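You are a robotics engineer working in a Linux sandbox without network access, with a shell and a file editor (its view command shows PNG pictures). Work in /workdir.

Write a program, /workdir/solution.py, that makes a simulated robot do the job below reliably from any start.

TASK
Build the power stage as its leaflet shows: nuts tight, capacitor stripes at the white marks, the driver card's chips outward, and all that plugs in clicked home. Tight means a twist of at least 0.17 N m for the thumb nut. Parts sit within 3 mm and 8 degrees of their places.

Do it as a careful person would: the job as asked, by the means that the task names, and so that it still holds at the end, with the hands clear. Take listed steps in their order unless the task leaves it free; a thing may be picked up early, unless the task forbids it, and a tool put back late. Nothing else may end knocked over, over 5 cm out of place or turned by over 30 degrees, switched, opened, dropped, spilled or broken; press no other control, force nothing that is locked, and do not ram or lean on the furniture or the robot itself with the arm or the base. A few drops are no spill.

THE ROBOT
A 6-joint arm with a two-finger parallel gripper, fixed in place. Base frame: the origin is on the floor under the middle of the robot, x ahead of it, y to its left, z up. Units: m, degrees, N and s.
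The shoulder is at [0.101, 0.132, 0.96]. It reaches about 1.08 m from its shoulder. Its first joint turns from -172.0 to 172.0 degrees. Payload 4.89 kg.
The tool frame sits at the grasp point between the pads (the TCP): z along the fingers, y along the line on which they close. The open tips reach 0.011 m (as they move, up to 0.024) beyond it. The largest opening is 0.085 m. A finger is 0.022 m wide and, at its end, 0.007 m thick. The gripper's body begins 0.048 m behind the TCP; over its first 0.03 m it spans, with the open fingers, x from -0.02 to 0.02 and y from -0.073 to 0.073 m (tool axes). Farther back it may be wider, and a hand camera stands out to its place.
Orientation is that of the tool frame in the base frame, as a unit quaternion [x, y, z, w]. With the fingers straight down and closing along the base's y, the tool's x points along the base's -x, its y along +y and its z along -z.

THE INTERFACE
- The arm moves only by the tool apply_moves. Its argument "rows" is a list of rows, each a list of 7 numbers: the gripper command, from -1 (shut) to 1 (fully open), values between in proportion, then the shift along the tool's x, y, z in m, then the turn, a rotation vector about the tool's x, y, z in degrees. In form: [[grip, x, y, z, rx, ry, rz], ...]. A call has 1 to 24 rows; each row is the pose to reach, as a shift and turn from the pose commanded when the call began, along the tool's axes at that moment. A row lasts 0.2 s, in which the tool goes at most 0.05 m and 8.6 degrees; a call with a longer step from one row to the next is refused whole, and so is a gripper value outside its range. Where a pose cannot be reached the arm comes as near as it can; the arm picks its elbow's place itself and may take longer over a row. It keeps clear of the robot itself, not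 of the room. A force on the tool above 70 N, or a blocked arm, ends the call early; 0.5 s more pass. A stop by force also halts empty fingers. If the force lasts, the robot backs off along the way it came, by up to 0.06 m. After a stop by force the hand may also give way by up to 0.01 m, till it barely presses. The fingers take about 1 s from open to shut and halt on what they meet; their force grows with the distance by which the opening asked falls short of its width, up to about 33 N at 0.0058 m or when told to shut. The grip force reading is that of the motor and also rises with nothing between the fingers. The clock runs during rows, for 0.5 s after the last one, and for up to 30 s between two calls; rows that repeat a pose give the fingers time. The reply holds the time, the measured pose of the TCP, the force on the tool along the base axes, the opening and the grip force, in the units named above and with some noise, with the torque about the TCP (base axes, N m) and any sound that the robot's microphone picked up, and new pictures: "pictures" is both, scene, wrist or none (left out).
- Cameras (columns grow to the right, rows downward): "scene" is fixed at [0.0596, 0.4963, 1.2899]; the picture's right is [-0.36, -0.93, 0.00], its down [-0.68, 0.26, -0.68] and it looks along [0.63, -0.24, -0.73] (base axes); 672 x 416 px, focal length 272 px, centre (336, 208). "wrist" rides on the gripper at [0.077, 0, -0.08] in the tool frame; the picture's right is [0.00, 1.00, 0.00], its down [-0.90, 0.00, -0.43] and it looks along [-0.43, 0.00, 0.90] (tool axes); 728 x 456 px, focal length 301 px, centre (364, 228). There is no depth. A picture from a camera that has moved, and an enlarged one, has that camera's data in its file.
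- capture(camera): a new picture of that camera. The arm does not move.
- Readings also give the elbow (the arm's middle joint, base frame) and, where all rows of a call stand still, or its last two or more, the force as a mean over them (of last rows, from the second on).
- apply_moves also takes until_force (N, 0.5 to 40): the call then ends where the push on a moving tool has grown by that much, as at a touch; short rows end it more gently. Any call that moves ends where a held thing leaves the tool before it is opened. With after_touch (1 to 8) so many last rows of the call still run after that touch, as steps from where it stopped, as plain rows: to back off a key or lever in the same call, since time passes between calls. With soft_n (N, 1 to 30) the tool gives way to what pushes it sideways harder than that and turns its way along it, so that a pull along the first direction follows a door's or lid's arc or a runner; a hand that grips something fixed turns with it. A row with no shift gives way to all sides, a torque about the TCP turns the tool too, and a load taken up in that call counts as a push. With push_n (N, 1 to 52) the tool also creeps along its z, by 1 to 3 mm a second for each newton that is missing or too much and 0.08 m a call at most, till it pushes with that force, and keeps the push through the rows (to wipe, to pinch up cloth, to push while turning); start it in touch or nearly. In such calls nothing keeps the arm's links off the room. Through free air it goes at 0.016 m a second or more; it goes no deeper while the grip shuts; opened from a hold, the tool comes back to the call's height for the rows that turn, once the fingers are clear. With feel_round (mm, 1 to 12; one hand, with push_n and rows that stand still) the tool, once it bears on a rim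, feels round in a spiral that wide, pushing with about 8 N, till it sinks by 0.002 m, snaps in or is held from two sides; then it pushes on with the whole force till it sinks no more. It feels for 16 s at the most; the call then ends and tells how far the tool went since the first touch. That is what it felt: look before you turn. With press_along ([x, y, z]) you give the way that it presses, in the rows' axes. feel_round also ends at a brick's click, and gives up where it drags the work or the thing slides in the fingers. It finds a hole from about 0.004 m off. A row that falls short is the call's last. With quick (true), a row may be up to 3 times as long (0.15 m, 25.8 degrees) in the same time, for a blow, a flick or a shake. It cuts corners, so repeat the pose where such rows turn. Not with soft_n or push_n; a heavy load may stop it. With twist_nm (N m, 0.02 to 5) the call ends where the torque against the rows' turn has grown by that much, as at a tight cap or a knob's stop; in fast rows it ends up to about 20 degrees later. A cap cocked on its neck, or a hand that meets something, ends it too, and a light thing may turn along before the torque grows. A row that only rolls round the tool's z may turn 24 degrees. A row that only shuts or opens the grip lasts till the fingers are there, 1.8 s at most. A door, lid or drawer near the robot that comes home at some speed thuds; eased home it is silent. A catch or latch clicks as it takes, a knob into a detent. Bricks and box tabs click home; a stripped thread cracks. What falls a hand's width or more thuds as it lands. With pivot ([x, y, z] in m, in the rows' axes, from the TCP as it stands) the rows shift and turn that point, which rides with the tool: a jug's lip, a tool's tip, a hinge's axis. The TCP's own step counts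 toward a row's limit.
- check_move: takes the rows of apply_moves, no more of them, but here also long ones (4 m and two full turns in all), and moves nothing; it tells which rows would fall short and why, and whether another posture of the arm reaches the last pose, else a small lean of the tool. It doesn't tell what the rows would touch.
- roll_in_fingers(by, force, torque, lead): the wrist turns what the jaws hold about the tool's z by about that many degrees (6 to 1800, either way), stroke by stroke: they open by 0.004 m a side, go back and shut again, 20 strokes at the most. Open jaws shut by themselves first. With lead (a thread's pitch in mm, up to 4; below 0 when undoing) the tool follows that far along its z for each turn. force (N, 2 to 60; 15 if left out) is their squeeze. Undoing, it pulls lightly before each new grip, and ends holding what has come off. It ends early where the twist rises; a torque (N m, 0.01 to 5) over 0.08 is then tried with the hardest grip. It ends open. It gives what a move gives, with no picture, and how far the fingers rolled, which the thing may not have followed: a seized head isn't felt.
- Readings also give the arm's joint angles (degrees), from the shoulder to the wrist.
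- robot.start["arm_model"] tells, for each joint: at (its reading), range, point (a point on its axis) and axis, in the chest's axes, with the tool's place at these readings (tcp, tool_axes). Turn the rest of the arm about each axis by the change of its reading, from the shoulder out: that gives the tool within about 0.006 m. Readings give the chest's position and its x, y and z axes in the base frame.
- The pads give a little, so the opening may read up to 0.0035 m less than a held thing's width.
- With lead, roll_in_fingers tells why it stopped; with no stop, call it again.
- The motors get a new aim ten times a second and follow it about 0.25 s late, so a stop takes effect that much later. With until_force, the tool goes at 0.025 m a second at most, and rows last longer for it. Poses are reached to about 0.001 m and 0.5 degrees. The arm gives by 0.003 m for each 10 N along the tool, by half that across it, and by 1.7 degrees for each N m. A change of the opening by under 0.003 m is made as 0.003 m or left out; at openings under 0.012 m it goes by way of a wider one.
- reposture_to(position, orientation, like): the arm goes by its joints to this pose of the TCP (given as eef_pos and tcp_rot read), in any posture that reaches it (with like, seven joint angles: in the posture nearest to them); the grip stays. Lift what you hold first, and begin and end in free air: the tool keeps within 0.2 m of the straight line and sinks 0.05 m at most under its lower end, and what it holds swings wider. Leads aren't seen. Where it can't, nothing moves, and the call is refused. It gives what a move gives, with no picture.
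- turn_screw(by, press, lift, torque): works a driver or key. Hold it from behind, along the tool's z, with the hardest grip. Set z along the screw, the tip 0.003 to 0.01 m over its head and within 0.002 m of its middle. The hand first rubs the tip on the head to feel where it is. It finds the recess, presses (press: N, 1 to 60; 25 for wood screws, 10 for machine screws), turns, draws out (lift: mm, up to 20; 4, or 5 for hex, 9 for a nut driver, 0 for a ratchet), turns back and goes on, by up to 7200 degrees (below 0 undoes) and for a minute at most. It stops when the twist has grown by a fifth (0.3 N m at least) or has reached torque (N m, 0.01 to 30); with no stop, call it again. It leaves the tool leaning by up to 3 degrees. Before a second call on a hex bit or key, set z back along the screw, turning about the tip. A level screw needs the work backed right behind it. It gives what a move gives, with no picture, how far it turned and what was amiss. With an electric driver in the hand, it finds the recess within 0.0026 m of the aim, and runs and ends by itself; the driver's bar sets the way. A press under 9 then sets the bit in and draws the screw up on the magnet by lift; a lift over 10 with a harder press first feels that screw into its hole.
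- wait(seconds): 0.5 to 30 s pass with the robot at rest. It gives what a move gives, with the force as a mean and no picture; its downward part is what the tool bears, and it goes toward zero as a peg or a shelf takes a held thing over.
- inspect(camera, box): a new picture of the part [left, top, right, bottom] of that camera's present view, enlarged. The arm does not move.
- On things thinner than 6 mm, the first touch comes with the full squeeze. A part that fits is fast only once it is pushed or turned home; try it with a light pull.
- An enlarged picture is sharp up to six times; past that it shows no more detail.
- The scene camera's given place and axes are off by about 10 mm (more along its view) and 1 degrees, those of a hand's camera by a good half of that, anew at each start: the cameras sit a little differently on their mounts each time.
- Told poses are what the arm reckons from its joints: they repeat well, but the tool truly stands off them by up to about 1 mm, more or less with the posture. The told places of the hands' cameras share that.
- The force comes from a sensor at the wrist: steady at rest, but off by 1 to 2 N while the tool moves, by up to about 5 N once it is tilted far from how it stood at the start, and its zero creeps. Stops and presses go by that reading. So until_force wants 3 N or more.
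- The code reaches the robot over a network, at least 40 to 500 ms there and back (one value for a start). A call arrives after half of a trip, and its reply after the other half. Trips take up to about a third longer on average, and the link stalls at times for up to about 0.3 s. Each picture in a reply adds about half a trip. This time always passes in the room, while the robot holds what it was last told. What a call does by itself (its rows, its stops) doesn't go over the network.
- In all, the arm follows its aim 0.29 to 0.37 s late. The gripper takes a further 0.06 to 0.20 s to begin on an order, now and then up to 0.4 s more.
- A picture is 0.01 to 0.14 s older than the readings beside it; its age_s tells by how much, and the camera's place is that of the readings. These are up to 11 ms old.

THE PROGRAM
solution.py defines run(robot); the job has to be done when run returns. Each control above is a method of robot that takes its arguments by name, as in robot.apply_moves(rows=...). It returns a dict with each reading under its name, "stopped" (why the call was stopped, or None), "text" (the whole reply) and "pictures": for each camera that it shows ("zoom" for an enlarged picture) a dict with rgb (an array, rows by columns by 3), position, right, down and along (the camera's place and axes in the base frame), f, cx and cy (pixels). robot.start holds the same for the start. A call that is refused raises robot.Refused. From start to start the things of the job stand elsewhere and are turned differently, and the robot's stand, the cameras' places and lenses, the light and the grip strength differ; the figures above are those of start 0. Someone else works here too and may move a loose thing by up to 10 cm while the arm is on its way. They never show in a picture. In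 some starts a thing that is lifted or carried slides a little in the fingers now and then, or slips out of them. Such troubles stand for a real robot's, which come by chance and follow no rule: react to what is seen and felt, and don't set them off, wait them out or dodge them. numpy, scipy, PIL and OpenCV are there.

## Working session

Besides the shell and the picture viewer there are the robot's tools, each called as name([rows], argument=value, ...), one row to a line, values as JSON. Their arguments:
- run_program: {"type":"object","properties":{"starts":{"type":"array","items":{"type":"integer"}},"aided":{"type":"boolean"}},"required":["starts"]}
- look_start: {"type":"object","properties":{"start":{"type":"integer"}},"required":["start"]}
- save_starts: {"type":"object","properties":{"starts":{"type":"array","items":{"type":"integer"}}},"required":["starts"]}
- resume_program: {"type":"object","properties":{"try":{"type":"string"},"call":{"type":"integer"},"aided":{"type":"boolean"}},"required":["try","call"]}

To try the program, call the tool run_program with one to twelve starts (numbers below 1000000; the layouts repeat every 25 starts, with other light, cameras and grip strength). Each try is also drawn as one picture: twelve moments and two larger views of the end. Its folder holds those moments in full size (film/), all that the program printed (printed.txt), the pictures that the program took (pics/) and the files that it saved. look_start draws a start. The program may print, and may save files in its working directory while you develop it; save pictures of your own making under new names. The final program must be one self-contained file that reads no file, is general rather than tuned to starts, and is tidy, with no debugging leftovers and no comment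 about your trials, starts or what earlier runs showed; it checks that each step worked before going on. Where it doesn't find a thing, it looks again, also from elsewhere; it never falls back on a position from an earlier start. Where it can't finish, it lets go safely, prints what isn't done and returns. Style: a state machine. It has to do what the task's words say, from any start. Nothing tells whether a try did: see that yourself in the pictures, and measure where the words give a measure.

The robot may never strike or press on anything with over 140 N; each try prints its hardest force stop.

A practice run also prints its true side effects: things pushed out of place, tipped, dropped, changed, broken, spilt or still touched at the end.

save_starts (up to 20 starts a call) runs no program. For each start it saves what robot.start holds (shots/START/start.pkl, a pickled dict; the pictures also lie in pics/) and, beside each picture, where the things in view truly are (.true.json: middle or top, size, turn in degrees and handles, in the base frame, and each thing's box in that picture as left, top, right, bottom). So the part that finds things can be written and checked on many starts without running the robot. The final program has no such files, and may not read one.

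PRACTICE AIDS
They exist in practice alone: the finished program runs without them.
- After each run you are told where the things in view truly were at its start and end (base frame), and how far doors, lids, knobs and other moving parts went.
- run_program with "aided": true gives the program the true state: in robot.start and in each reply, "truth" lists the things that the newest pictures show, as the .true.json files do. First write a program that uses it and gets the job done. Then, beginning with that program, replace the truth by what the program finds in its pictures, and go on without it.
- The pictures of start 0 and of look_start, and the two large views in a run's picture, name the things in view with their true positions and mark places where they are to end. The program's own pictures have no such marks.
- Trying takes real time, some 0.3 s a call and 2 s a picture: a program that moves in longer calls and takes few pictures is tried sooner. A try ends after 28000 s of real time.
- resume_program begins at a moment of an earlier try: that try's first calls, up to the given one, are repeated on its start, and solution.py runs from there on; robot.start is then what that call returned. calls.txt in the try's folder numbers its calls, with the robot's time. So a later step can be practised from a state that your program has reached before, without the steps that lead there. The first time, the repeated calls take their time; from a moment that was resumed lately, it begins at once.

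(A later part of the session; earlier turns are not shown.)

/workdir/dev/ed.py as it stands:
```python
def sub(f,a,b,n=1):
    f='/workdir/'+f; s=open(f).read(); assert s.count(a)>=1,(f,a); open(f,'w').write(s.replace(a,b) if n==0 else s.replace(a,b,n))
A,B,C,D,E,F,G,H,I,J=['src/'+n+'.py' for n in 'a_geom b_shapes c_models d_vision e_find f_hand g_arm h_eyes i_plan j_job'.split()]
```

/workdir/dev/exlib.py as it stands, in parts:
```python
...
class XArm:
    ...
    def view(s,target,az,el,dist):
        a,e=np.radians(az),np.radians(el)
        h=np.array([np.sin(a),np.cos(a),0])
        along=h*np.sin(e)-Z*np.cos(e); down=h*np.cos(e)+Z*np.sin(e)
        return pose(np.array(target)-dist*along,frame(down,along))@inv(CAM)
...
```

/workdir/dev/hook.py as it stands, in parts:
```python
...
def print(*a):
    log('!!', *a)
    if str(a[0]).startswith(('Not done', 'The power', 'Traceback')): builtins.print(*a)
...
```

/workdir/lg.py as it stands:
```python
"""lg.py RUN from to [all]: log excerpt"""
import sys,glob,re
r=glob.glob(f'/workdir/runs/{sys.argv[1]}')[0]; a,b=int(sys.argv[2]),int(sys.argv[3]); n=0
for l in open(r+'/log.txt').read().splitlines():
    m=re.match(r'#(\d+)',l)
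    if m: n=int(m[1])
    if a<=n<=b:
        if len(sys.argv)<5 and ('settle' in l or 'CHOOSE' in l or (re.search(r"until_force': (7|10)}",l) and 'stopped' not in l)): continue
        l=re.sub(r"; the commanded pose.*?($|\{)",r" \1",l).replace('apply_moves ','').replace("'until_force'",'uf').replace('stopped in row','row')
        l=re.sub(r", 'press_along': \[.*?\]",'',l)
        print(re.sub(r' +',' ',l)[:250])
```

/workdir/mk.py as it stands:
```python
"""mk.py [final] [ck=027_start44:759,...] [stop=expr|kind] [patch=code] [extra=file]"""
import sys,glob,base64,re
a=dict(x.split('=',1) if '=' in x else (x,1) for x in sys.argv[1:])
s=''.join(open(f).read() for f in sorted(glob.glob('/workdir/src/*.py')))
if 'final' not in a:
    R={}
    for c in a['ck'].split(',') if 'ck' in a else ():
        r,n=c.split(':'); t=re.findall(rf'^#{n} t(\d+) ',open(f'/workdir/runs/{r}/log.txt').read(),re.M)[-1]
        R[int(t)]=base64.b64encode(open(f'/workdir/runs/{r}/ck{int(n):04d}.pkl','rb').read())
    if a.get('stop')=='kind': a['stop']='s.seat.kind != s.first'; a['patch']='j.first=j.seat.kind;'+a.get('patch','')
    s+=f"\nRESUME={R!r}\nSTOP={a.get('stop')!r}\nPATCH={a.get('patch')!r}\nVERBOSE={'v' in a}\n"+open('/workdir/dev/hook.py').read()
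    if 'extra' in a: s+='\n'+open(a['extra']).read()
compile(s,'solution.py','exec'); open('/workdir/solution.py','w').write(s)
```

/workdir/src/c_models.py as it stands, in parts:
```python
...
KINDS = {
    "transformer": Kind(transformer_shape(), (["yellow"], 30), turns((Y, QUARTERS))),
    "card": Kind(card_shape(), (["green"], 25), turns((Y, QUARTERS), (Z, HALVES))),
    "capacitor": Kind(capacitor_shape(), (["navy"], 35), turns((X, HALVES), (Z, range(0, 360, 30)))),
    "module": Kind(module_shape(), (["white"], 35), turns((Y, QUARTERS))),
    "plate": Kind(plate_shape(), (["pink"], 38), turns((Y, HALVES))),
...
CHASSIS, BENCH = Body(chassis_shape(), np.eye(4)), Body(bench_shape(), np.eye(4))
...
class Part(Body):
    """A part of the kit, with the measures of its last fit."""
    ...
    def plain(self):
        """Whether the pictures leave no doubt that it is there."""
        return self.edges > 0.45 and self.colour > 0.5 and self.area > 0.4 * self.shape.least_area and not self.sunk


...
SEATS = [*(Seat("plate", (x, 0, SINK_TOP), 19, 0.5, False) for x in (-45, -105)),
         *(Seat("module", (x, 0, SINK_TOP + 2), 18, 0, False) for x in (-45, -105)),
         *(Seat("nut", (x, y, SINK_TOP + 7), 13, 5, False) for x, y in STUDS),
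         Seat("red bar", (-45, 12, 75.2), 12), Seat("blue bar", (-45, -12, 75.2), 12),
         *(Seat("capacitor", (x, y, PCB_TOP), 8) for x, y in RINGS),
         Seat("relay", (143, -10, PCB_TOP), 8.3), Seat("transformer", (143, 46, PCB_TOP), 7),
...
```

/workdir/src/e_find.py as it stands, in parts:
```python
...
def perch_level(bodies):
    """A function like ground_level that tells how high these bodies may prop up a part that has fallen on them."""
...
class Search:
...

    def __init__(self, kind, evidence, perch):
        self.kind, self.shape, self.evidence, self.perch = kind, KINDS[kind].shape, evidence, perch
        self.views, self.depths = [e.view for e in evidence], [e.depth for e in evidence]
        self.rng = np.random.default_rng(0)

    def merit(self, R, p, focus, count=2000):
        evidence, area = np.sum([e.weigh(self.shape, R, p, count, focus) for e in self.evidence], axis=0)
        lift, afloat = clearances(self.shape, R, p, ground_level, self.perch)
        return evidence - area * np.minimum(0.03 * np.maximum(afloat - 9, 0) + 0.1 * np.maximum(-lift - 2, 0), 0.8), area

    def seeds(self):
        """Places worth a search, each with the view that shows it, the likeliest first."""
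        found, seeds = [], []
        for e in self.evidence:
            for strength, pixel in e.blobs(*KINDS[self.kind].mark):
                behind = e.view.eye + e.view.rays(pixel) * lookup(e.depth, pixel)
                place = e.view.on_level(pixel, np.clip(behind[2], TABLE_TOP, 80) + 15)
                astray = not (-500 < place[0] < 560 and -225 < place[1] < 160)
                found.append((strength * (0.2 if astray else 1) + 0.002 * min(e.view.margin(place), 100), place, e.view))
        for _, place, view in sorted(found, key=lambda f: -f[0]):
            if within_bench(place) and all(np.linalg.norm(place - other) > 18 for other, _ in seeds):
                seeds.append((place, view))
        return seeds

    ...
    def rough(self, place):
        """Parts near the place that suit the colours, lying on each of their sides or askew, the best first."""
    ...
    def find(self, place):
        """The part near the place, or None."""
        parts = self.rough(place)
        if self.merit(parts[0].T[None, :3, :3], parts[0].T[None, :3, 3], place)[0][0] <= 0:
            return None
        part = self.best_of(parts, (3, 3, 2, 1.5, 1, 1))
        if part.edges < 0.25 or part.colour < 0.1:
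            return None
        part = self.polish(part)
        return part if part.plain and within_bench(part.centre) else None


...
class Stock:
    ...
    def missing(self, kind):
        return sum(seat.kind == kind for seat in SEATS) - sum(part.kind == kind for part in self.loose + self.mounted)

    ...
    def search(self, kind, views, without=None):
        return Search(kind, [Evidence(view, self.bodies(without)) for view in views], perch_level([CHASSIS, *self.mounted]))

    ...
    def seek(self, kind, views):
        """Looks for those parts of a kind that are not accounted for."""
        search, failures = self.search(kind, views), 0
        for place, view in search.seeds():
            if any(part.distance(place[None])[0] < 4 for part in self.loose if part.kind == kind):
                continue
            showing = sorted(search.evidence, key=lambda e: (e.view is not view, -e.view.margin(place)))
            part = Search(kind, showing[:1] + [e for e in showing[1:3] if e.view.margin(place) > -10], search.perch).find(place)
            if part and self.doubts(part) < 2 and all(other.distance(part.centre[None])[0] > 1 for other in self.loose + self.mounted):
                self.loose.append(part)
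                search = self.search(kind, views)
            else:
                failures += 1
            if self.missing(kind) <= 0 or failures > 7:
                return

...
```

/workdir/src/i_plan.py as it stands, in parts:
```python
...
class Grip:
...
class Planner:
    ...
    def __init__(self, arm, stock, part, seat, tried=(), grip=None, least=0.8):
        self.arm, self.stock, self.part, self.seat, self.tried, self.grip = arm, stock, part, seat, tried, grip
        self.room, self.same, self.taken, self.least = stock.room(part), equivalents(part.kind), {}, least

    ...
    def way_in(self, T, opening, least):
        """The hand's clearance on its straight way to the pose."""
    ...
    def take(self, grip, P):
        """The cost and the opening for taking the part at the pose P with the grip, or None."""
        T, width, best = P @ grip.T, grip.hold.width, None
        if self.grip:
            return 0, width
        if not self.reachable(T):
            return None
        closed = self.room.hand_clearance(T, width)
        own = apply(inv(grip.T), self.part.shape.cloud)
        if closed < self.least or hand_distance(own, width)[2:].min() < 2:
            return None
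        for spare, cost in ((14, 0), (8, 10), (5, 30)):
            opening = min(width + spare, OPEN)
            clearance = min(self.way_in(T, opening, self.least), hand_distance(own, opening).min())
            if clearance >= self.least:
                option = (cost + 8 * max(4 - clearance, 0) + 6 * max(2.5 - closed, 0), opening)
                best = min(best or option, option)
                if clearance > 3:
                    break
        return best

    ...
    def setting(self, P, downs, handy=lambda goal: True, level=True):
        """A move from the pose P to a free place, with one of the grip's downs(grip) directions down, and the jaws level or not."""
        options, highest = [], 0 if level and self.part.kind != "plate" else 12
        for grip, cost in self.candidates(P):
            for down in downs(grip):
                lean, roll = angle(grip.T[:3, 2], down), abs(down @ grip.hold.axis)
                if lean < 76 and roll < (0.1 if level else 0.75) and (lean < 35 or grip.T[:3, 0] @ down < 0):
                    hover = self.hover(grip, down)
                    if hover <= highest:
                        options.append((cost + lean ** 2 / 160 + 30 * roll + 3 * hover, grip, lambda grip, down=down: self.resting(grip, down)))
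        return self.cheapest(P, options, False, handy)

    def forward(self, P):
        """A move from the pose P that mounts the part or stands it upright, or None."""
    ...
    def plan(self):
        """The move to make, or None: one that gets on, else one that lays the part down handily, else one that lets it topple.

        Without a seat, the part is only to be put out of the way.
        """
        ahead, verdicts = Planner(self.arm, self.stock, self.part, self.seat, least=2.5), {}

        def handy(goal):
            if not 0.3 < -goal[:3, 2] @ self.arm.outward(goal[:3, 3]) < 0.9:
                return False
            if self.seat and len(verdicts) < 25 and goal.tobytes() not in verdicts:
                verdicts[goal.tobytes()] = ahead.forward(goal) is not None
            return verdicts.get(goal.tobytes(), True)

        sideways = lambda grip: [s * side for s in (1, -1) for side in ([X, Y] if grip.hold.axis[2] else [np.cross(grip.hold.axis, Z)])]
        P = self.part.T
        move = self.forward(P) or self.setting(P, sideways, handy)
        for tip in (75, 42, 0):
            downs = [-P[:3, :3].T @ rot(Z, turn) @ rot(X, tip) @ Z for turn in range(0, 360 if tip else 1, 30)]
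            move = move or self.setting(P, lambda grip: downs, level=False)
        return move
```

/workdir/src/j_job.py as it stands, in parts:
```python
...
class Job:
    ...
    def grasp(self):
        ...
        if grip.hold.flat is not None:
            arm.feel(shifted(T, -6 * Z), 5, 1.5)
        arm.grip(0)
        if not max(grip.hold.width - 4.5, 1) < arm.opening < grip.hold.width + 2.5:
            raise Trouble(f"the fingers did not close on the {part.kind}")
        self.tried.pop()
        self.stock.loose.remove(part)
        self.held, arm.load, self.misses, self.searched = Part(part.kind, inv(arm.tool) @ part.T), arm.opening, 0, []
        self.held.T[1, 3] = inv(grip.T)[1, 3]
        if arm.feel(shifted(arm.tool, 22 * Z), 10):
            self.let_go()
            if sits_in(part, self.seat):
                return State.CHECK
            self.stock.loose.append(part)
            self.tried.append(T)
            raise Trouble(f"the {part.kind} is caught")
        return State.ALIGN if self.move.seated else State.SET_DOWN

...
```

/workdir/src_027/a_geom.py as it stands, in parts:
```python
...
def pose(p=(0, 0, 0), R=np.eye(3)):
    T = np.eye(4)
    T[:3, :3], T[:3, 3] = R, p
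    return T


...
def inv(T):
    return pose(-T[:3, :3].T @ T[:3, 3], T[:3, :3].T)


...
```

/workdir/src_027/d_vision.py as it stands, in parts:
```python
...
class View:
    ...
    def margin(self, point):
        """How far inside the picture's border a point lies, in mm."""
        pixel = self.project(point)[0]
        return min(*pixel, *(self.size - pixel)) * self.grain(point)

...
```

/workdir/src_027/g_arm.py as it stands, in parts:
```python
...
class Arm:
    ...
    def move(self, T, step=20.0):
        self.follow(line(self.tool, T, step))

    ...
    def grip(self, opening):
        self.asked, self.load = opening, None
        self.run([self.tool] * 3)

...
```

View /workdir/pics/m.png

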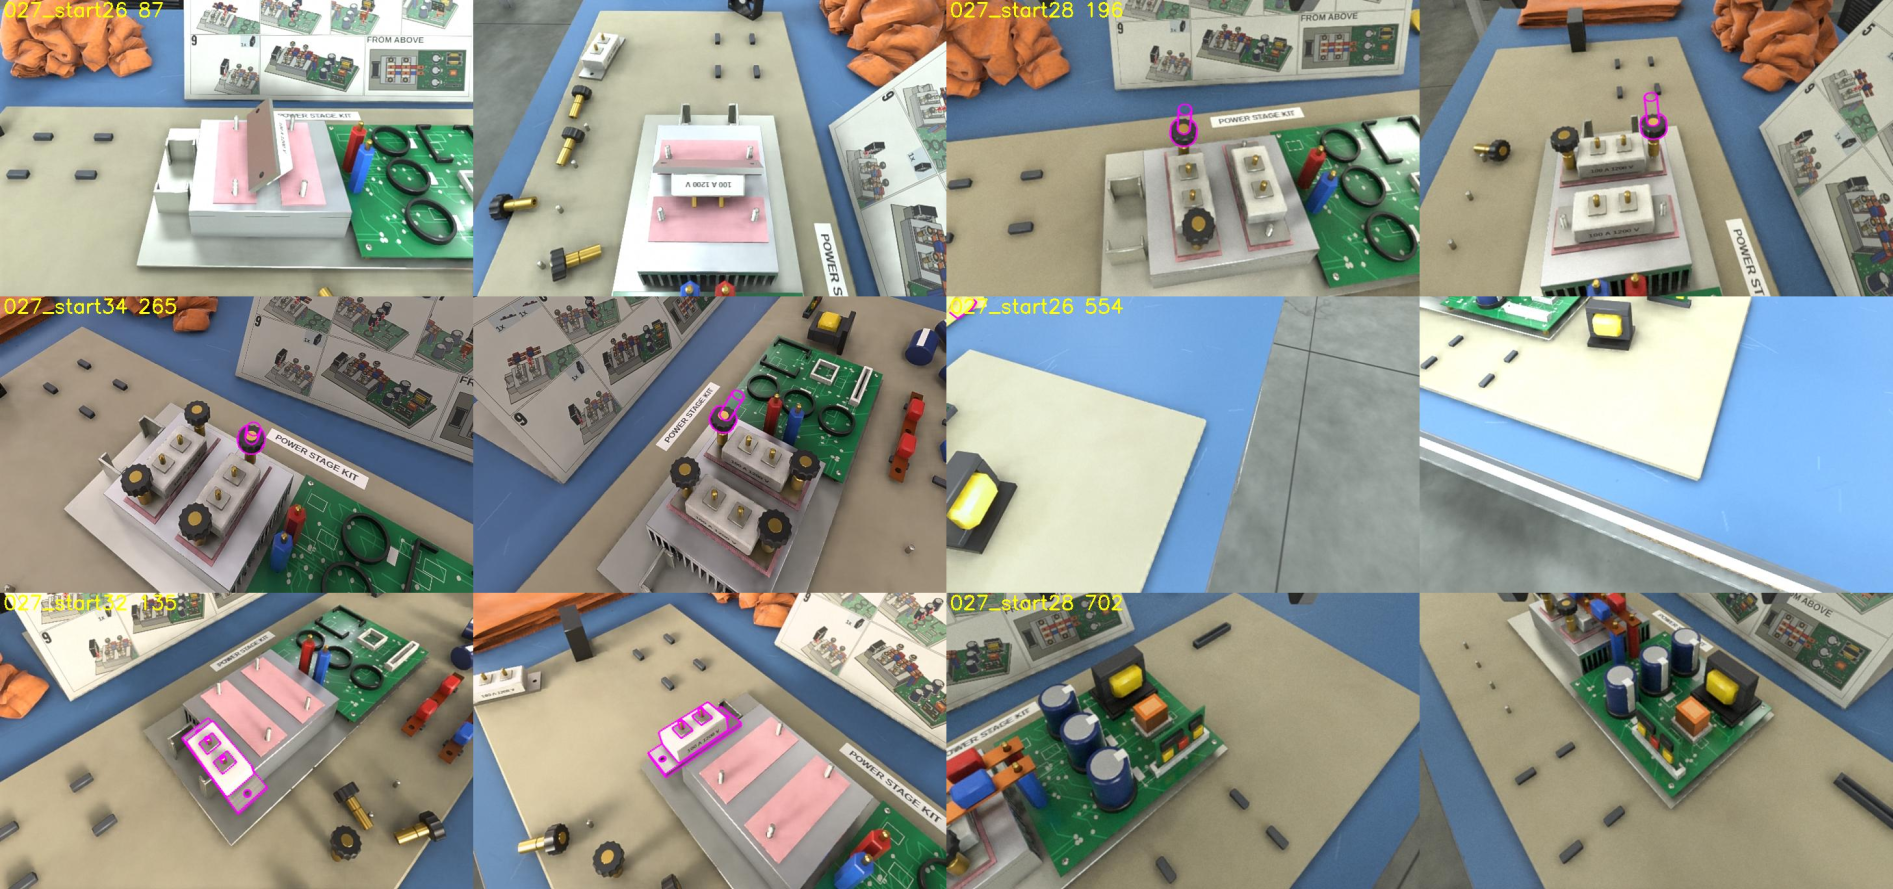

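```bash
cd /workdir && python3 - <<'E'
exec(open('/workdir/dev/ed.py').read())
sub(E,'''    def __init__(self, kind, evidence, perch):
        self.kind, self.shape, self.evidence, self.perch = kind, KINDS[kind].shape, evidence, perch
''','''    def __init__(self, kind, evidence, mounted):
        self.kind, self.shape, self.evidence, self.perch = kind, KINDS[kind].shape, evidence, perch_level([CHASSIS, *mounted])
        self.seats = [seat for seat in SEATS if seat.kind == kind and not any(np.allclose(part.T[:3, 3], seat.place) for part in mounted)]
''')
sub(E,'''    def seeds(self):
        """Places worth a search, each with the view that shows it, the likeliest first."""
        found, seeds = [], []
''','''    def promises(self, part):
        return self.merit(part.T[None, :3, :3], part.T[None, :3, 3], part.centre)[0][0] > 0

    def seated(self):
        """Parts that have fallen into a free seat, as far as the colours suggest any."""
        parts = [Part(self.kind, pose(seat.place + lift * Z)) for seat in self.seats for lift in (seat.rest, seat.lead)]
        return [part for part in parts if self.promises(part)]

    def seeds(self):
        """Places worth a search, each with the view that shows it, the likeliest first."""
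        found = [(1.5, part.centre, max(self.views, key=lambda view: view.margin(part.centre))) for part in self.seated()]
        seeds = []
''')
sub(E,'''        parts = self.rough(place)
        if self.merit(parts[0].T[None, :3, :3], parts[0].T[None, :3, 3], place)[0][0] <= 0:
            return None
''','''        parts = [part for part in self.seated() if np.linalg.norm(part.centre - place) < 50] + self.rough(place)
        if not self.promises(parts[0]):
            return None
''')
sub(E,'perch_level([CHASSIS, *self.mounted]))','self.mounted)')
sub(E,'> -10], search.perch)','> -10], self.mounted)')
sub(E,'if part.edges < 0.25 or part.colour < 0.1:','if part.edges < 0.25 or part.colour < 0:')
sub(C,'''        return self.edges > 0.45 and self.colour > 0.5 and self.area > 0.4 * self.shape.least_area and not self.sunk''','''        coloured = self.colour > 0.5 - 2 * max(self.edges - 0.65, 0)
        return self.edges > 0.45 and coloured and self.area > 0.4 * self.shape.least_area and not self.sunk''')
E
cp /tmp/drop.txt /tmp/drop0.txt; timeout 560 python3 dev/t_drop.py 027_ > /tmp/drop.txt; python3 - <<'E'
import re
for a,b in zip(open('/tmp/drop0.txt'),open('/tmp/drop.txt')):
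    f=lambda s:[(k,round(float(t)/25)) for k,t in re.findall(r'(\w+) \[[^\]]*\] t(\d+)',s.split('->')[1])]
    if f(a)!=f(b) or b.startswith('NO'): print(b.strip()[:150])
E
python3 mk.py ck=027_start44:759,027_start43:285,027_start32:135,027_start37:253 stop=kind
```

```text
NO 027_start26 #87 module [-104.   -2.  111.] ->  7s
027_start28 #702 card [143. -60. 127.] -> card [143. -61.  46.] t1 e0.76 c1.0 2s
027_start34 #40 plate [-105.    0.   77.] -> plate [-105.   -1.   47.] t1 e0.87 c2.8 2s
027_start34 #96 module [-105.   -0.   90.] -> module [-105.   -0.   66.] t0 e0.72 c2.3; module [-336. -111.   18.] t1 e0.79 c0.5 3s
```

resume_program(try="027_start44", call=759)

```text
start 44: the program ran to its end; ended at 2982 s after 336 calls; force stops 0; side effects: none; picture: runs/033_start44/film.png
truly, at the start (base frame, m): pink insulator plate middle [0.542, 0.655, 0.759], turned -45.0 degrees; white switching module middle [0.46, 0.556, 0.769], turned -70.0 degrees; pink insulator plate middle [0.489, 0.709, 0.759], turned -45.0 degrees; white switching module middle [0.351, 0.667, 0.769], turned 84.0 degrees; small square fan middle [0.455, 0.783, 0.78], turned -134.0 degrees; thumb nut middle [0.443, 0.452, 0.76], turned -61.0 degrees; thumb nut middle [0.537, 0.442, 0.76], turned 140.0 degrees; thumb nut middle [0.519, 0.347, 0.758], turned -158.0 degrees; thumb nut middle [0.585, 0.344, 0.77], turned -45.0 degrees; red bus bar middle [0.698, 0.267, 0.766], turned -45.0 degrees; blue bus bar middle [0.666, 0.235, 0.766], turned -45.0 degrees; striped capacitor middle [0.738, 0.155, 0.768], turned 52.0 degrees; striped capacitor middle [0.729, 0.1, 0.763], turned -5.0 degrees; striped capacitor middle [0.92, 0.157, 0.768], turned 133.0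 degrees; main transformer middle [0.845, 0.214, 0.772], turned 76.0 degrees; orange start relay middle [0.944, 0.095, 0.761], turned -177.0 degrees
truly, at the end (base frame, m): white switching module middle [0.674, 0.468, 0.817], turned 135.0 degrees; white switching module middle [0.632, 0.511, 0.817], turned -45.0 degrees; small square fan middle [0.455, 0.784, 0.78], turned -135.0 degrees; thumb nut middle [0.645, 0.44, 0.823], turned -122.0 degrees; thumb nut middle [0.603, 0.482, 0.823], turned 174.0 degrees; red bus bar middle [0.682, 0.477, 0.835], turned 135.0 degrees; blue bus bar middle [0.665, 0.46, 0.835], turned 135.0 degrees; striped capacitor middle [0.722, 0.351, 0.793], turned -46.0 degrees; striped capacitor middle [0.756, 0.385, 0.793], turned -46.0 degrees; striped capacitor middle [0.79, 0.419, 0.793], turned -45.0 degrees; main transformer middle [0.839, 0.368, 0.796], turned -45.0 degrees; orange start relay middle [0.799, 0.328, 0.783], turned 135.0 degrees; green driver card middle [0.83, 0.151, 0.753], turned 15.0 degrees; long kitting board middle [0.68, 0.412, 0.751], turned -45.0 degrees; power chassis middle [0.705, 0.436, 0.793], turned -45.0 degrees; lens cloth middle [1.188, 0.316, 0.757], its own corners [[1.108, 0.378, 0.741], [1.195, 0.373, 0.741], [1.214, 0.204, 0.741], [1.224, 0.232, 0.769]], 20% lying open
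Not done: card, fan.
```

resume_program(try="027_start43", call=285)

```text
start 43: the program ran to its end; ended at 1442 s after 51 calls; force stops 0; side effects: none; picture: runs/034_start43/film.png
truly, at the start (base frame, m): pink insulator plate middle [0.436, 0.62, 0.759], turned -45.0 degrees; white switching module middle [0.334, 0.511, 0.769], turned -41.0 degrees; pink insulator plate middle [0.383, 0.673, 0.759], turned -45.0 degrees; white switching module middle [0.284, 0.56, 0.769], turned -51.0 degrees; small square fan middle [0.264, 0.666, 0.78], turned -112.0 degrees; thumb nut middle [0.327, 0.41, 0.76], turned 166.0 degrees; thumb nut middle [0.376, 0.333, 0.754], turned 177.0 degrees; thumb nut middle [0.474, 0.325, 0.76], turned -169.0 degrees; thumb nut middle [0.52, 0.3, 0.76], turned 77.0 degrees; red bus bar middle [0.58, 0.22, 0.761], turned -45.0 degrees; blue bus bar middle [0.56, 0.2, 0.766], turned -45.0 degrees; striped capacitor middle [0.663, 0.117, 0.768], turned -53.0 degrees; striped capacitor middle [0.721, 0.051, 0.768], turned 174.0 degrees; striped capacitor middle [0.811, 0.106, 0.768], turned -3.0 degrees; main transformer middle [0.726, 0.174, 0.772], turned -75.0 degrees; orange start relay middle [0.873, 0.258, 0.761], turned -133.0 degrees
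truly, at the end (base frame, m): pink insulator plate middle [0.525, 0.475, 0.797], turned -45.0 degrees; white switching module middle [0.525, 0.475, 0.817], turned -45.0 degrees; pink insulator plate middle [0.568, 0.432, 0.797], turned -45.0 degrees; white switching module middle [0.568, 0.432, 0.817], turned 135.0 degrees; small square fan middle [0.264, 0.666, 0.78], turned -112.0 degrees; thumb nut middle [0.553, 0.503, 0.823], turned 76.0 degrees; thumb nut middle [0.596, 0.461, 0.823], turned -156.0 degrees; thumb nut middle [0.497, 0.447, 0.823], turned 32.0 degrees; thumb nut middle [0.539, 0.404, 0.823], turned 42.0 degrees; red bus bar middle [0.58, 0.219, 0.76], turned -45.0 degrees; blue bus bar middle [0.56, 0.2, 0.766], turned -45.0 degrees; striped capacitor middle [0.663, 0.118, 0.768], turned -53.0 degrees; striped capacitor middle [0.721, 0.051, 0.768], turned 174.0 degrees; striped capacitor middle [0.811, 0.106, 0.768], turned -3.0 degrees; main transformer middle [0.725, 0.174, 0.772], turned -75.0 degrees; orange start relay middle [0.873, 0.258, 0.761], turned -133.0 degrees
```

```bash
cd /workdir && python3 lg.py 033_start44 759 900 | cut -c1-180 | head -70; python3 lg.py 034_start43 285 400 | cut -c1-180 | grep -v "^ #" | head -30
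```

```text
#759 t2193 LOCATE card
 card [226.79 -34.9 4.26] tilt 86.2 e0.87 c1.79 -> w52 o66 4>0 cost 117 goal [238.29 -70.08 4. ]
#763 t2199 GRASP card
 seen card #765 ok d[0.65 0.12 0.01] r0.0 e0.99 c1.81 a4.50
 #769 {uf: 5} p[228.76 -33.48 20.52] F[-0.5 -1.34 0.8 ] w66.1 
 w52.0 held [ 0.4 -0.01 -4.16] r[-0.04 0.15 -0.2 ] at [227.43 -34.78 4.27]
#771 t2217 SET_DOWN card
 sight #773 moved [-0.51 0.98 -0.02] r[-0.07 0.11 -0.07] e0.69
#773 t2221 SET_DOWN card
 sight #775 moved [-0.09 0.13 0.16] r[-0.12 0.11 0.11] e0.76
 #776 {uf: 6} p[ 297.86 -132.75 43.52] F[-1. -2.69 1.9 ] w52.1 
 #777 {uf: 4} p[ 297.16 -133.46 37.62] F[-1.21 -2.19 3.6 ] w52.1 row 7: F was asked 
 let go at [ 302.02 -101.7 37.49] r[108.42 34.08 -80.73]
#779 t2238 LOCATE card
 card [287.01 -98.55 3.37] tilt 89.6 e0.96 c2.57 -> w52 o66 1>0 cost 112 goal [238.29 -85.08 4. ]
#783 t2245 GRASP card
 seen card #785 ok d[ 0.51 -0.52 0.05] r0.0 e0.96 c2.67 a4.50
 #789 {uf: 5} p[288.17 -99.36 20.22] F[-0.64 -1.06 0.9 ] w66.4 
 w52.0 held [ 0.53 0.04 -5.29] r[0.09 0.17 0.19] at [287.53 -99.07 3.41]
#791 t2268 SET_DOWN card
 sight #793 moved [-1.11 1.22 -0.02] r[-0.03 -0.09 -0.12] e0.64
#793 t2272 SET_DOWN card
 sight #795 moved [ 0.27 -0.34 0.32] r[-0.03 -0.79 -0.16] e0.81
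 #796 {uf: 6} p[ 268.41 -115.37 46.72] F[-1. -2.83 2.2 ] w52.1 
 #797 {uf: 4} p[ 268.55 -115.23 39.62] F[-0.57 -2.83 2.9 ] w52.1 row 9: F was asked 
 let go at [271.84 -86.82 26.48] r[ 78.65 24.06 -97.03]
#799 t2286 LOCATE card
 card [226.74 -94.61 2.79] tilt 90.5 e1.00 c2.63 -> w52 o66 1>0 cost 120 goal [ 208.29 -115.08 4. ]
#803 t2294 GRASP card
 seen card #805 ok d[ 0.85 -0.33 0.05] r0.0 e0.98 c2.65 a4.50
 #809 {uf: 5} p[227.51 -95.42 19.72] F[-0.57 -1.41 1.1 ] w66.4 
 w52.0 held [ 0.02 0.07 -4.51] r[ 0.18 -0.05 -0.19] at [227.58 -94.95 2.84]
#811 t2315 SET_DOWN card
 sight #813 moved [-0.76 0.64 -0.06] r[-0.09 -0.06 0.03] e0.68
#813 t2319 SET_DOWN card
 sight #815 moved [0.14 0.4 0.18] r[ 0.06 -0.63 -0.03] e0.91
 #816 {uf: 6} p[ 357.05 -131.95 43.22] F[-1.14 -2.4 2. ] w52.1 
 #817 {uf: 4} p[ 357.61 -133.08 36.82] F[-0.57 -2.54 3.7 ] w52.1 row 8: F was asked 
 let go at [ 362.77 -101.54 36.75] r[108.41 34.37 -80.85]
#819 t2333 LOCATE card
 card [335.77 -96.1 3.18] tilt 89.8 e0.95 c2.55 -> w52 o66 1>0 cost 117 goal [340.61 -94.51 4. ]
#823 t2340 GRASP card
 seen card #825 ok d[-0.39 -0.31 0.01] r0.0 e0.97 c2.59 a4.46
 #829 {uf: 5} p[335.98 -96.62 19.52] F[-0.29 -1.56 0.6 ] w66.4 
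 w52.0 held [-0.12 0.12 -4.77] r[ 0.33 -0.31 0.23] at [335.38 -96.42 3.19]
#831 t2358 SET_DOWN card
 sight #833 moved [-1.24 0.56 -0.04] r[ 0.02 0.06 -0.16] e0.82
#833 t2361 SET_DOWN card
 sight #835 moved [0.47 0.51 1.07] r[ 0.04 -0.34 -0.08] e0.84
 #836 {uf: 6} p[ 328.54 -101.49 44.62] F[-0.92 -1.62 2.2 ] w52.1 
 #837 {uf: 4} p[ 329.04 -102.27 37.12] F[-0.15 -1.84 3.1 ] w52.1 row 8: F was asked 
 let go at [ 299.87 -110.9 35.92] r[-103.32 -65.84 -99.02]
#839 t2375 LOCATE card
 card [295.14 -92.08 3.48] tilt 90.7 e0.98 c2.60 -> w60 o74 1>0 cost 117 goal [379.51 -64.39 4. ]
#843 t2383 GRASP card
 seen card #846 ok d[ 0.34 -0.32 0.04] r0.0 e0.92 c2.55 a4.24
 #850 {uf: 5} p[299.38 -82.83 18.42] F[-0.22 -1.48 0.1 ] w74.5 
 w60.0 held [-0.33 0.15 -5.14] r[ 0.37 -0.15 0.03] at [295.48 -92.4 3.52]
#852 t2408 SET_DOWN card
 sight #855 moved [-1.6 0.24 -0.23] r[-0.04 -0.83 -0. ] e0.78
#855 t2415 SET_DOWN card
 #856 {} p[349.29 -86.75 99.12] F[-1.21 -1.91 0.7 ] w0.0 row 11: the held thing left the tool 
!! SET_DOWN: the part slipped in the fingers
#856 t2419 RECOVER card
 #858 {uf: 15} p[363.64 -91.66 124.22] F[-0.99 -1.55 1. ] w0.0 {'out of reach, approached as far as the arm can': 'row 5 (row 5: joint 3 at its end (1 is at the shoulder); short by
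#858 t2422 SEARCH card
 fan [-423. 70. 30.] 1; card [369. -71. 2.] 90 []
#862 t2429 LOCATE card
 card [368.29 -71.68 3.02] tilt 90.7 e0.87 c2.63 -> w60 o74 1>0 cost 118 goal [250.49 10.61 4. ]
#866 t2437 GRASP card
#285 t1128 LOCATE nut
 cpu 53
 nut [-203.71 -181.52 20.37] tilt 179.5 e0.95 c2.73 -> w10.8 o25 50>40 cost 74 goal [-240.78 -106.76 11.85]
#289 t1137 GRASP nut
 seen nut #292 ok d[ 0.48 -0.36 0.07] r0.0 e0.93 c2.64 a1.14
 w11.0 held [ 0.05 -0.04 -0.1 ] r[-0.34 0.07 0.13] at [-203.24 -181.87 20.44]
#297 t1186 SET_DOWN nut
 sight #300 moved [0.13 0.41 0.11] r[ 0.06 0.04 -0.07] e0.80
 let go at [-240.69 -106.48 12.11] r[ 31.09 86.03 -31.12]
#304 t1202 LOCATE nut
 nut [-226.62 -116.41 9.82] tilt 77.6 e0.98 c2.76 -> w24.3 o38 28>50 cost 60 goal [-45. 40. 53.]
#308 t1210 GRASP nut
 seen nut #310 ok d[-0.17 -0.01 0. ] r0.0 e0.98 c2.42 a1.09
 w24.0 held [-0.25 -0.1 0.31] r[ 0.03 0.05 -0.26] at [-226.79 -116.42 9.82]
#315 t1229 ALIGN nut
 sight #318 moved [-0.46 0.61 -0.53] r[-0.01 0.02 -0.02] e0.82
 offset [ 0.39 -0.49 -0. ]
 sight #320 moved [-0.04 0.06 -0.05] r[-0. -0. -0.] e0.84
 offset [ 0.4 -0.35 0.02]
#321 t1242 INSERT nut
 let go at [-45.16 40.04 57.89] r[-0.23 -0.1 0.05]
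#324 t1249 TIGHTEN nut
 seen nut #326 ok d[-0.01 0.01 -0.02] r0.3 e0.94 c2.12 a1.10
#335 t1441 CHECK nut
 seen nut #336 ok d[-0.14 0.13 0.07] r0.1 e0.96 c1.83 a1.12
#336 t1441 LOCATE red bar
```

```bash
cd /workdir && python3 - <<'E'
exec(open('/workdir/dev/ed.py').read())
sub(J,'''        self.held.T[1, 3] = inv(grip.T)[1, 3]
''','''        self.held.T[1, 3] = inv(grip.T)[1, 3]
        self.move.grip = Grip(grip.hold, inv(self.held.T), 0)
''')
sub(I,'''        T, width, best = P @ grip.T, grip.hold.width, None
''','''        T, width, best, least = P @ grip.T, grip.hold.width, None, self.least if grip.hold.flat is None else 0.3
''')
sub(I,'if closed < self.least or','if closed < least or')
sub(I,'self.way_in(T, opening, self.least)','self.way_in(T, opening, least)')
sub(I,'if clearance >= self.least:','if clearance >= least:')
sub(I,'''options, highest = [], 0 if level and self.part.kind != "plate" else 12''','''options, highest = [], 0 if level and self.part.kind not in ("plate", "card") else 12''')
E
python3 dev/t_rand.py "(15,)" "range(12)" all; python3 mk.py ck=027_start44:759,027_start43:285,027_start32:135,027_start37:253 stop=kind
```

```text
15 0 card [279.  20.   3.] (90) w60 10>10 c110 (90) w60 30>60 c166 t1
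15 1 card [249.  -6.   3.] (90) w60 0>0 c108 (90) w60 30>60 c166 t1
15 2 card [246.  33.   3.] (90) w60 0>0 c102 (90) w60 60>30 c169 t1
15 3 card [248.  10.   3.] (90) w60 60>30 c169 t0
15 4 card [231. -72.   3.] (90) w60 30>60 c180 t0
15 5 card [234. -54.   3.] (90) w60 40>50 c167 t0
15 6 card [270.  28.   3.] (90) w60 0>0 c108 (90) w60 0>0 c110 (90) w60 0>0 c109 (90) w52 0>0 c113 (90) w60 0>0 c111 (90) w52 0>0 c113 LOOP
15 7 card [ 120. -123.    3.] (90) w60 50>40 c177 t0
15 8 card [270. -19.   3.] (90) w60 0>0 c101 (90) w60 60>30 c169 t1
15 9 card [271.  44.   3.] (90) w60 30>60 c166 t0
15 10 card [306. -31.   3.] (90) w60 30>60 c180 t0
15 11 card [268. -19.   3.] (90) w60 0>0 c105 (90) w60 30>60 c166 t0
11 12
```

resume_program(try="027_start44", call=759)

```text
start 44: the program ran to its end; ended at 3087 s after 341 calls; force stops 0; side effects: none; picture: runs/035_start44/film.png
truly, at the start (base frame, m): pink insulator plate middle [0.542, 0.655, 0.759], turned -45.0 degrees; white switching module middle [0.46, 0.556, 0.769], turned -70.0 degrees; pink insulator plate middle [0.489, 0.709, 0.759], turned -45.0 degrees; white switching module middle [0.351, 0.667, 0.769], turned 84.0 degrees; small square fan middle [0.455, 0.783, 0.78], turned -134.0 degrees; thumb nut middle [0.443, 0.452, 0.76], turned -61.0 degrees; thumb nut middle [0.537, 0.442, 0.76], turned 140.0 degrees; thumb nut middle [0.519, 0.347, 0.758], turned -158.0 degrees; thumb nut middle [0.585, 0.344, 0.77], turned -45.0 degrees; red bus bar middle [0.698, 0.267, 0.766], turned -45.0 degrees; blue bus bar middle [0.666, 0.235, 0.766], turned -45.0 degrees; striped capacitor middle [0.738, 0.155, 0.768], turned 52.0 degrees; striped capacitor middle [0.729, 0.1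, 0.763], turned -5.0 degrees; striped capacitor middle [0.92, 0.157, 0.768], turned 133.0 degrees; main transformer middle [0.845, 0.214, 0.772], turned 76.0 degrees; orange start relay middle [0.944, 0.095, 0.761], turned -177.0 degrees
truly, at the end (base frame, m): white switching module middle [0.674, 0.468, 0.817], turned 135.0 degrees; white switching module middle [0.632, 0.511, 0.817], turned -45.0 degrees; small square fan middle [0.455, 0.784, 0.78], turned -135.0 degrees; thumb nut middle [0.645, 0.44, 0.823], turned -122.0 degrees; thumb nut middle [0.603, 0.482, 0.823], turned 174.0 degrees; red bus bar middle [0.682, 0.477, 0.835], turned 135.0 degrees; blue bus bar middle [0.665, 0.46, 0.835], turned 135.0 degrees; striped capacitor middle [0.722, 0.351, 0.793], turned -46.0 degrees; main transformer middle [0.839, 0.368, 0.796], turned -45.0 degrees; orange start relay middle [0.799, 0.328, 0.783], turned 135.0 degrees; green driver card middle [0.707, 0.267, 0.754], turned 5.0 degrees; long kitting board middle [0.68, 0.412, 0.751], turned -45.0 degrees; power chassis middle [0.705, 0.436, 0.793], turned -45.0 degrees; power stage leaflet middle [0.948, 0.564, 0.873], turned -45.0 degrees
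Traceback (most recent call last):
  File "solution.py", line 2103, in run
    try: j.run(state)
         ~~~~~^^^^^^^
  File "solution.py", line 1574, in run
    state = self.step(state)
  File "solution.py", line 2082, in step
    t0 = time.process_time(); nxt = _step(s, state); t0 = time.process_time() - t0
                                    ~~~~~^^^^^^^^^^
  File "solution.py", line 1582, in step
    return getattr(self, state.name.lower())()
           ~~~~~~~~~~~~~~~~~~~~~~~~~~~~~~~~~^^
  File "solution.py", line 1738, in grasp
    arm.grip(self.move.opening)
    ~~~~~~~~^^^^^^^^^^^^^^^^^^^
  File "solution.py", line 1156, in grip
    self.run([self.tool] * 3)
    ~~~~~~~~^^^^^^^^^^^^^^^^^
  File "solution.py", line 1115, in run
    self.note(self.robot.apply_moves(rows=rows, **options))
              ~~~~~~~~~~~~~~~~~~~~~~^^^^^^^^^^^^^^^^^^^^^^
  File "solution.py", line 2004, in call
    if s.n > LIMIT: raise RuntimeError('call limit')
                    ^^^^^^^^^^^^^^^^^^^^^^^^^^^^^^^^
RuntimeError: call limit
```

```bash
cd /workdir && python3 lg.py 035_start44 759 900 | cut -c1-180 | head -60
```

```text
#759 t2193 LOCATE card
 card [226.69 -34.96 4.1 ] tilt 86.7 e0.93 c1.83 -> w52 o66 3>0 cost 116 goal [238.29 -70.08 4. ]
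#763 t2200 GRASP card
 seen card #765 ok d[0.69 0.16 0.01] r0.0 e0.98 c1.85 a4.50
 #769 {uf: 5} p[227.84 -33.26 21.02] F[-0.28 -0.57 -0.1 ] w66.1 
 w52.0 held [-0. 0. 0.] r[0. 0. 0.] at [227.38 -34.8 4.11]
#771 t2225 SET_DOWN card
 sight #773 moved [-0.86 1.06 -0.02] r[-0.1 0.03 0.27] e0.75
 #774 {uf: 6} p[254.6 -92.01 27.22] F[-0.92 -0.92 -0.1 ] w52.1 
 #775 {uf: 4} p[254.74 -91.58 22.52] F[-0.64 -1.2 1.4 ] w52.1 row 7: F was asked 
 let go at [238.5 -69.79 5.76] r[86.1 31.27 31.55]
#777 t2240 LOCATE card
 card [255.78 -90.45 3.63] tilt 90.2 e0.98 c2.59 -> w60 o74 1>0 cost 116 goal [369.43 -66.11 4. ]
#781 t2245 GRASP card
 seen card #783 ok d[-0.17 -0.03 0.04] r0.0 e0.97 c2.67 a4.24
 #787 {uf: 5} p[261.8 -98.81 19.52] F[-0.43 -0.71 0.6 ] w74.5 
 w60.0 held [ 0. 0. -0.] r[0. 0. 0.] at [255.61 -90.49 3.67]
#789 t2275 SET_DOWN card
 sight #791 moved [-0.25 1.38 0.04] r[-0.09 0.31 -0. ] e0.89
 #792 {uf: 6} p[335.66 -80. 24.22] F[-0.64 -1.2 0.2 ] w59.9 
 #793 {uf: 4} p[335.73 -79.93 19.82] F[-0.5 -1.34 0.9 ] w59.9 row 6: F was asked 
 let go at [369.67 -66.08 5.19] r[ 77.61 -54.32 -54.48]
#795 t2287 LOCATE card
 card [344.62 -75.91 3.67] tilt 90.1 e0.94 c2.65 -> w52 o66 0>0 cost 113 goal [ 325.61 -124.51 4. ]
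#799 t2293 GRASP card
 seen card #801 ok d[0.15 0.06 0.01] r0.0 e0.98 c2.67 a4.47
 #805 {uf: 5} p[344.5 -75.85 20.42] F[-0.5 -1.2 0.4] w66.4 
 w52.0 held [0. 0. 0.] r[0. 0. 0.] at [344.77 -75.85 3.68]
#807 t2315 SET_DOWN card
 sight #809 moved [-0.12 0.32 0.03] r[ 0.04 0.02 -0.04] e0.79
 #810 {uf: 6} p[ 300.01 -119.89 25.42] F[-0.36 -1.06 0.6 ] w52.1 
 #811 {uf: 4} p[ 300.58 -120.74 20.82] F[-0.78 -1.2 0.8 ] w52.1 row 5: F was asked 
 let go at [ 325.79 -125.22 5.12] r[ 64.34 -76.63 -76.73]
#813 t2325 LOCATE card
 card [ 300.39 -120.51 3.69] tilt 89.4 e0.87 c2.63 -> w60 o74 1>0 cost 116 goal [324.43 -36.11 4. ]
#817 t2330 GRASP card
 seen card #819 ok d[0.34 0.11 0.01] r0.0 e0.97 c2.68 a4.24
 #823 {uf: 5} p[ 291.03 -118.38 19.42] F[-0.43 -1.84 0.4 ] w74.5 
 w60.0 held [ 0. 0. -0.] r[0. 0. 0.] at [ 300.73 -120.4 3.7 ]
#825 t2359 SET_DOWN card
 sight #827 moved [-0.1 1.05 -0.29] r[-0.02 -1.59 -0.01] e0.77
 #828 {uf: 6} p[291.45 -48.95 24.32] F[-0.64 -1.63 0.2 ] w59.9 
 #829 {uf: 4} p[291.31 -48.8 19.82] F[-0.43 -1.13 0.8 ] w59.9 row 7: F was asked 
 let go at [324.69 -35.8 5.63] r[ 77.67 -54.73 -54.25]
#831 t2371 LOCATE card
 card [300.49 -44.49 3.9 ] tilt 89.3 e0.88 c2.66 -> w52 o66 1>0 cost 120 goal [ 223.29 -115.08 4. ]
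#835 t2377 GRASP card
 seen card #837 ok d[ 0.7 -0.39 0.01] r0.0 e0.99 c2.62 a4.50
 #841 {uf: 5} p[301.64 -45.01 21.12] F[-0.92 -1.06 0.1 ] w66.4 
 w52.0 held [0. 0. 0.] r[0. 0. 0.] at [301.2 -44.88 3.9 ]
#843 t2403 SET_DOWN card
 sight #845 moved [-1.05 0.65 -0.01] r[-0.1 -0.01 0.03] e0.74
 #846 {uf: 6} p[ 240.37 -136.1 26.52] F[-0.5 -1.34 0.4 ] w52.1 
 #847 {uf: 4} p[ 239.88 -135.75 21.72] F[-0.07 -1.06 1.3 ] w52.1 row 7: F was asked 
 let go at [ 223.44 -114.95 5.57] r[85.78 31.41 31.48]
#849 t2418 LOCATE card
 card [ 240.48 -135.64 3.62] tilt 90.8 e0.88 c2.58 -> w60 o74 1>0 cost 121 goal [-242. -97.48 4. ]
#853 t2424 GRASP card
 seen card #855 ok d[-0.18 0.02 0.04] r0.0 e0.96 c2.56 a4.24
 #859 {uf: 5} p[ 247.21 -143.4 19.12] F[-0.99 -1.55 -0.2 ] w74.5 
```

```bash
cd /workdir && python3 - <<'E'
exec(open('/workdir/dev/ed.py').read())
sub(I,'''        move = self.forward(P) or self.setting(P, sideways, handy)
        for tip in (75, 42, 0):
''','''        move, stuck = self.forward(P), len(self.tried) % 4 == 3
        if not move and not stuck:
            move = self.setting(P, sideways, handy)
        for tip in (105, 75, 42, 0)[not stuck:]:
''')
E
python3 dev/t_rand.py "(15,)" "(6,16,19,29)" all; python3 mk.py ck=027_start44:759,027_start43:285,027_start32:135,027_start37:253 stop=kind
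```

```text
15 6 card [270.  28.   3.] (90) w60 0>0 c108 (90) w60 0>0 c110 (90) w60 0>0 c109 (90) w60 40>66 c155 (90) w60 30>60 c167 t12
15 16 card [243.  -8.   3.] (90) w60 0>0 c107 (90) w60 30>60 c167 t1
15 19 card [227.  41.   3.] (90) w52 0>0 c116 (90) w60 0>0 c115 (90) w52 0>0 c113 (90) w60 30>76 c171 (90) w60 30>60 c166 t15
15 29 card [273.  12.   3.] (90) w60 0>0 c115 (90) w52 0>0 c113 (90) w52 0>0 c112 (90) w60 40>66 c155 (90) w60 30>60 c166 t29
1 4
```

resume_program(try="027_start44", call=759)

```text
start 44: the program ran to its end; ended at 2414 s after 97 calls; force stops 0; side effects: none; picture: runs/036_start44/film.png
truly, at the start (base frame, m): pink insulator plate middle [0.542, 0.655, 0.759], turned -45.0 degrees; white switching module middle [0.46, 0.556, 0.769], turned -70.0 degrees; pink insulator plate middle [0.489, 0.709, 0.759], turned -45.0 degrees; white switching module middle [0.351, 0.667, 0.769], turned 84.0 degrees; small square fan middle [0.455, 0.783, 0.78], turned -134.0 degrees; thumb nut middle [0.443, 0.452, 0.76], turned -61.0 degrees; thumb nut middle [0.537, 0.442, 0.76], turned 140.0 degrees; thumb nut middle [0.519, 0.347, 0.758], turned -158.0 degrees; thumb nut middle [0.585, 0.344, 0.77], turned -45.0 degrees; red bus bar middle [0.698, 0.267, 0.766], turned -45.0 degrees; blue bus bar middle [0.666, 0.235, 0.766], turned -45.0 degrees; striped capacitor middle [0.738, 0.155, 0.768], turned 52.0 degrees; striped capacitor middle [0.729, 0.1, 0.763], turned -5.0 degrees; striped capacitor middle [0.92, 0.157, 0.768], turned 133.0 degrees; main transformer middle [0.845, 0.214, 0.772], turned 76.0 degrees; orange start relay middle [0.944, 0.095, 0.761], turned -177.0 degrees
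truly, at the end (base frame, m): white switching module middle [0.674, 0.468, 0.817], turned 135.0 degrees; pink insulator plate middle [0.673, 0.468, 0.797], turned -45.0 degrees; white switching module middle [0.632, 0.511, 0.817], turned -45.0 degrees; small square fan middle [0.455, 0.784, 0.78], turned -135.0 degrees; thumb nut middle [0.645, 0.44, 0.823], turned -122.0 degrees; thumb nut middle [0.702, 0.496, 0.823], turned 66.0 degrees; thumb nut middle [0.603, 0.482, 0.823], turned 174.0 degrees; red bus bar middle [0.682, 0.477, 0.835], turned 135.0 degrees; blue bus bar middle [0.665, 0.46, 0.835], turned 135.0 degrees; striped capacitor middle [0.722, 0.351, 0.793], turned -46.0 degrees; striped capacitor middle [0.756, 0.385, 0.793], turned -46.0 degrees; striped capacitor middle [0.79, 0.419, 0.793], turned -45.0 degrees; main transformer middle [0.839, 0.368, 0.796], turned -45.0 degrees; orange start relay middle [0.799, 0.328, 0.783], turned 135.0 degrees; green driver card middle [0.764, 0.293, 0.794], turned -45.0 degrees; long kitting board middle [0.68, 0.412, 0.751], turned -45.0 degrees
```

```bash
cd /workdir && r=$(ls runs | grep start44 | tail -1); python3 lg.py $r 759 1100 | cut -c1-170 | grep -v -E "^ #|seen card.*ok|w(52|60).0 held|^#" | head -50
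```

```text
 card [226.79 -34.68 4.12] tilt 85.9 e0.86 c1.84 -> w52 o66 4>0 cost 117 goal [238.29 -70.08 4. ]
 sight #773 moved [-1.01 0.76 -0.05] r[-0.09 -0.17 -0.02] e0.74
 let go at [238.27 -70.21 5.73] r[86.18 31.65 31.56]
 card [254.94 -90.73 3.64] tilt 90.2 e0.98 c2.60 -> w60 o74 0>0 cost 116 goal [369.43 -66.11 4. ]
 sight #791 moved [-0.22 0.9 0.06] r[-0.25 0.41 -0.02] e0.87
 let go at [368.99 -66.11 5.51] r[ 77.51 -54.42 -54.05]
 card [344.3 -75.13 3.49] tilt 89.9 e0.91 c2.66 -> w52 o66 0>0 cost 113 goal [ 325.61 -124.51 4. ]
 sight #809 moved [-0.23 0.34 -0.03] r[ 0.07 -0.18 -0.08] e0.80
 let go at [ 325.99 -124.28 4.95] r[ 64.25 -76.41 -76.68]
 card [ 300.31 -120.24 3.43] tilt 90.7 e0.89 c2.63 -> w60 o74 31>75 cost 167 goal [ 233.32 -135.01 7.16]
 sight #827 moved [ 0.02 0.94 -0.82] r[-0.09 1. -0.16] e0.93
 let go at [ 233.06 -134.57 5.14] r[ -18.27 11.89 -129.63]
 card [ 252.48 -149.38 2.63] tilt 90.4 e0.88 c2.36 -> w60 o74 30>60 cost 169 goal [143. -58. 18.]
 sight #846 moved [ 0.04 0.39 -0.05] r[ 0.22 0.43 -0.2 ] e0.76
 offset [-0.2 -0.71 0.2 ]
 sight #848 moved [0.19 0.21 0.22] r[ 0.2 0.23 -0.12] e0.78
 offset [-0.01 -0.67 0.06]
 height 0.5
 let go at [143.24 -58.57 18.52] r[ 0.52 -0.14 -0.1 ]
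```

```bash
cd /workdir && python3 mk.py extra=dev/x_drop.py && cat rep.py
```

```text
"""rep.py RUN : troubles of each start"""
import sys,glob,re
for r in sorted(glob.glob(f'/workdir/runs/{sys.argv[1]}*'),key=lambda r:int(r.split('start')[1])):
    L=open(r+'/log.txt').read().splitlines(); cur=''; out=[]; wi=[]
    for l in L:
        if l.startswith('#'): cur=l
        elif l.startswith('!!'): out.append(f"  {cur.split()[0]} {' '.join(cur.split()[3:])}: {l[3:110]}")
        elif 'feel_round' in l: wi.append(cur.split()[0]+cur.split()[-1][:5])
    print(r.split('/')[-1],cur,'| work_in',' '.join(wi)); print('\n'.join(out[:int(sys.argv[2]) if len(sys.argv)>2 else 7]+(['  ...',out[-1]] if len(out)>7 else [])))
```

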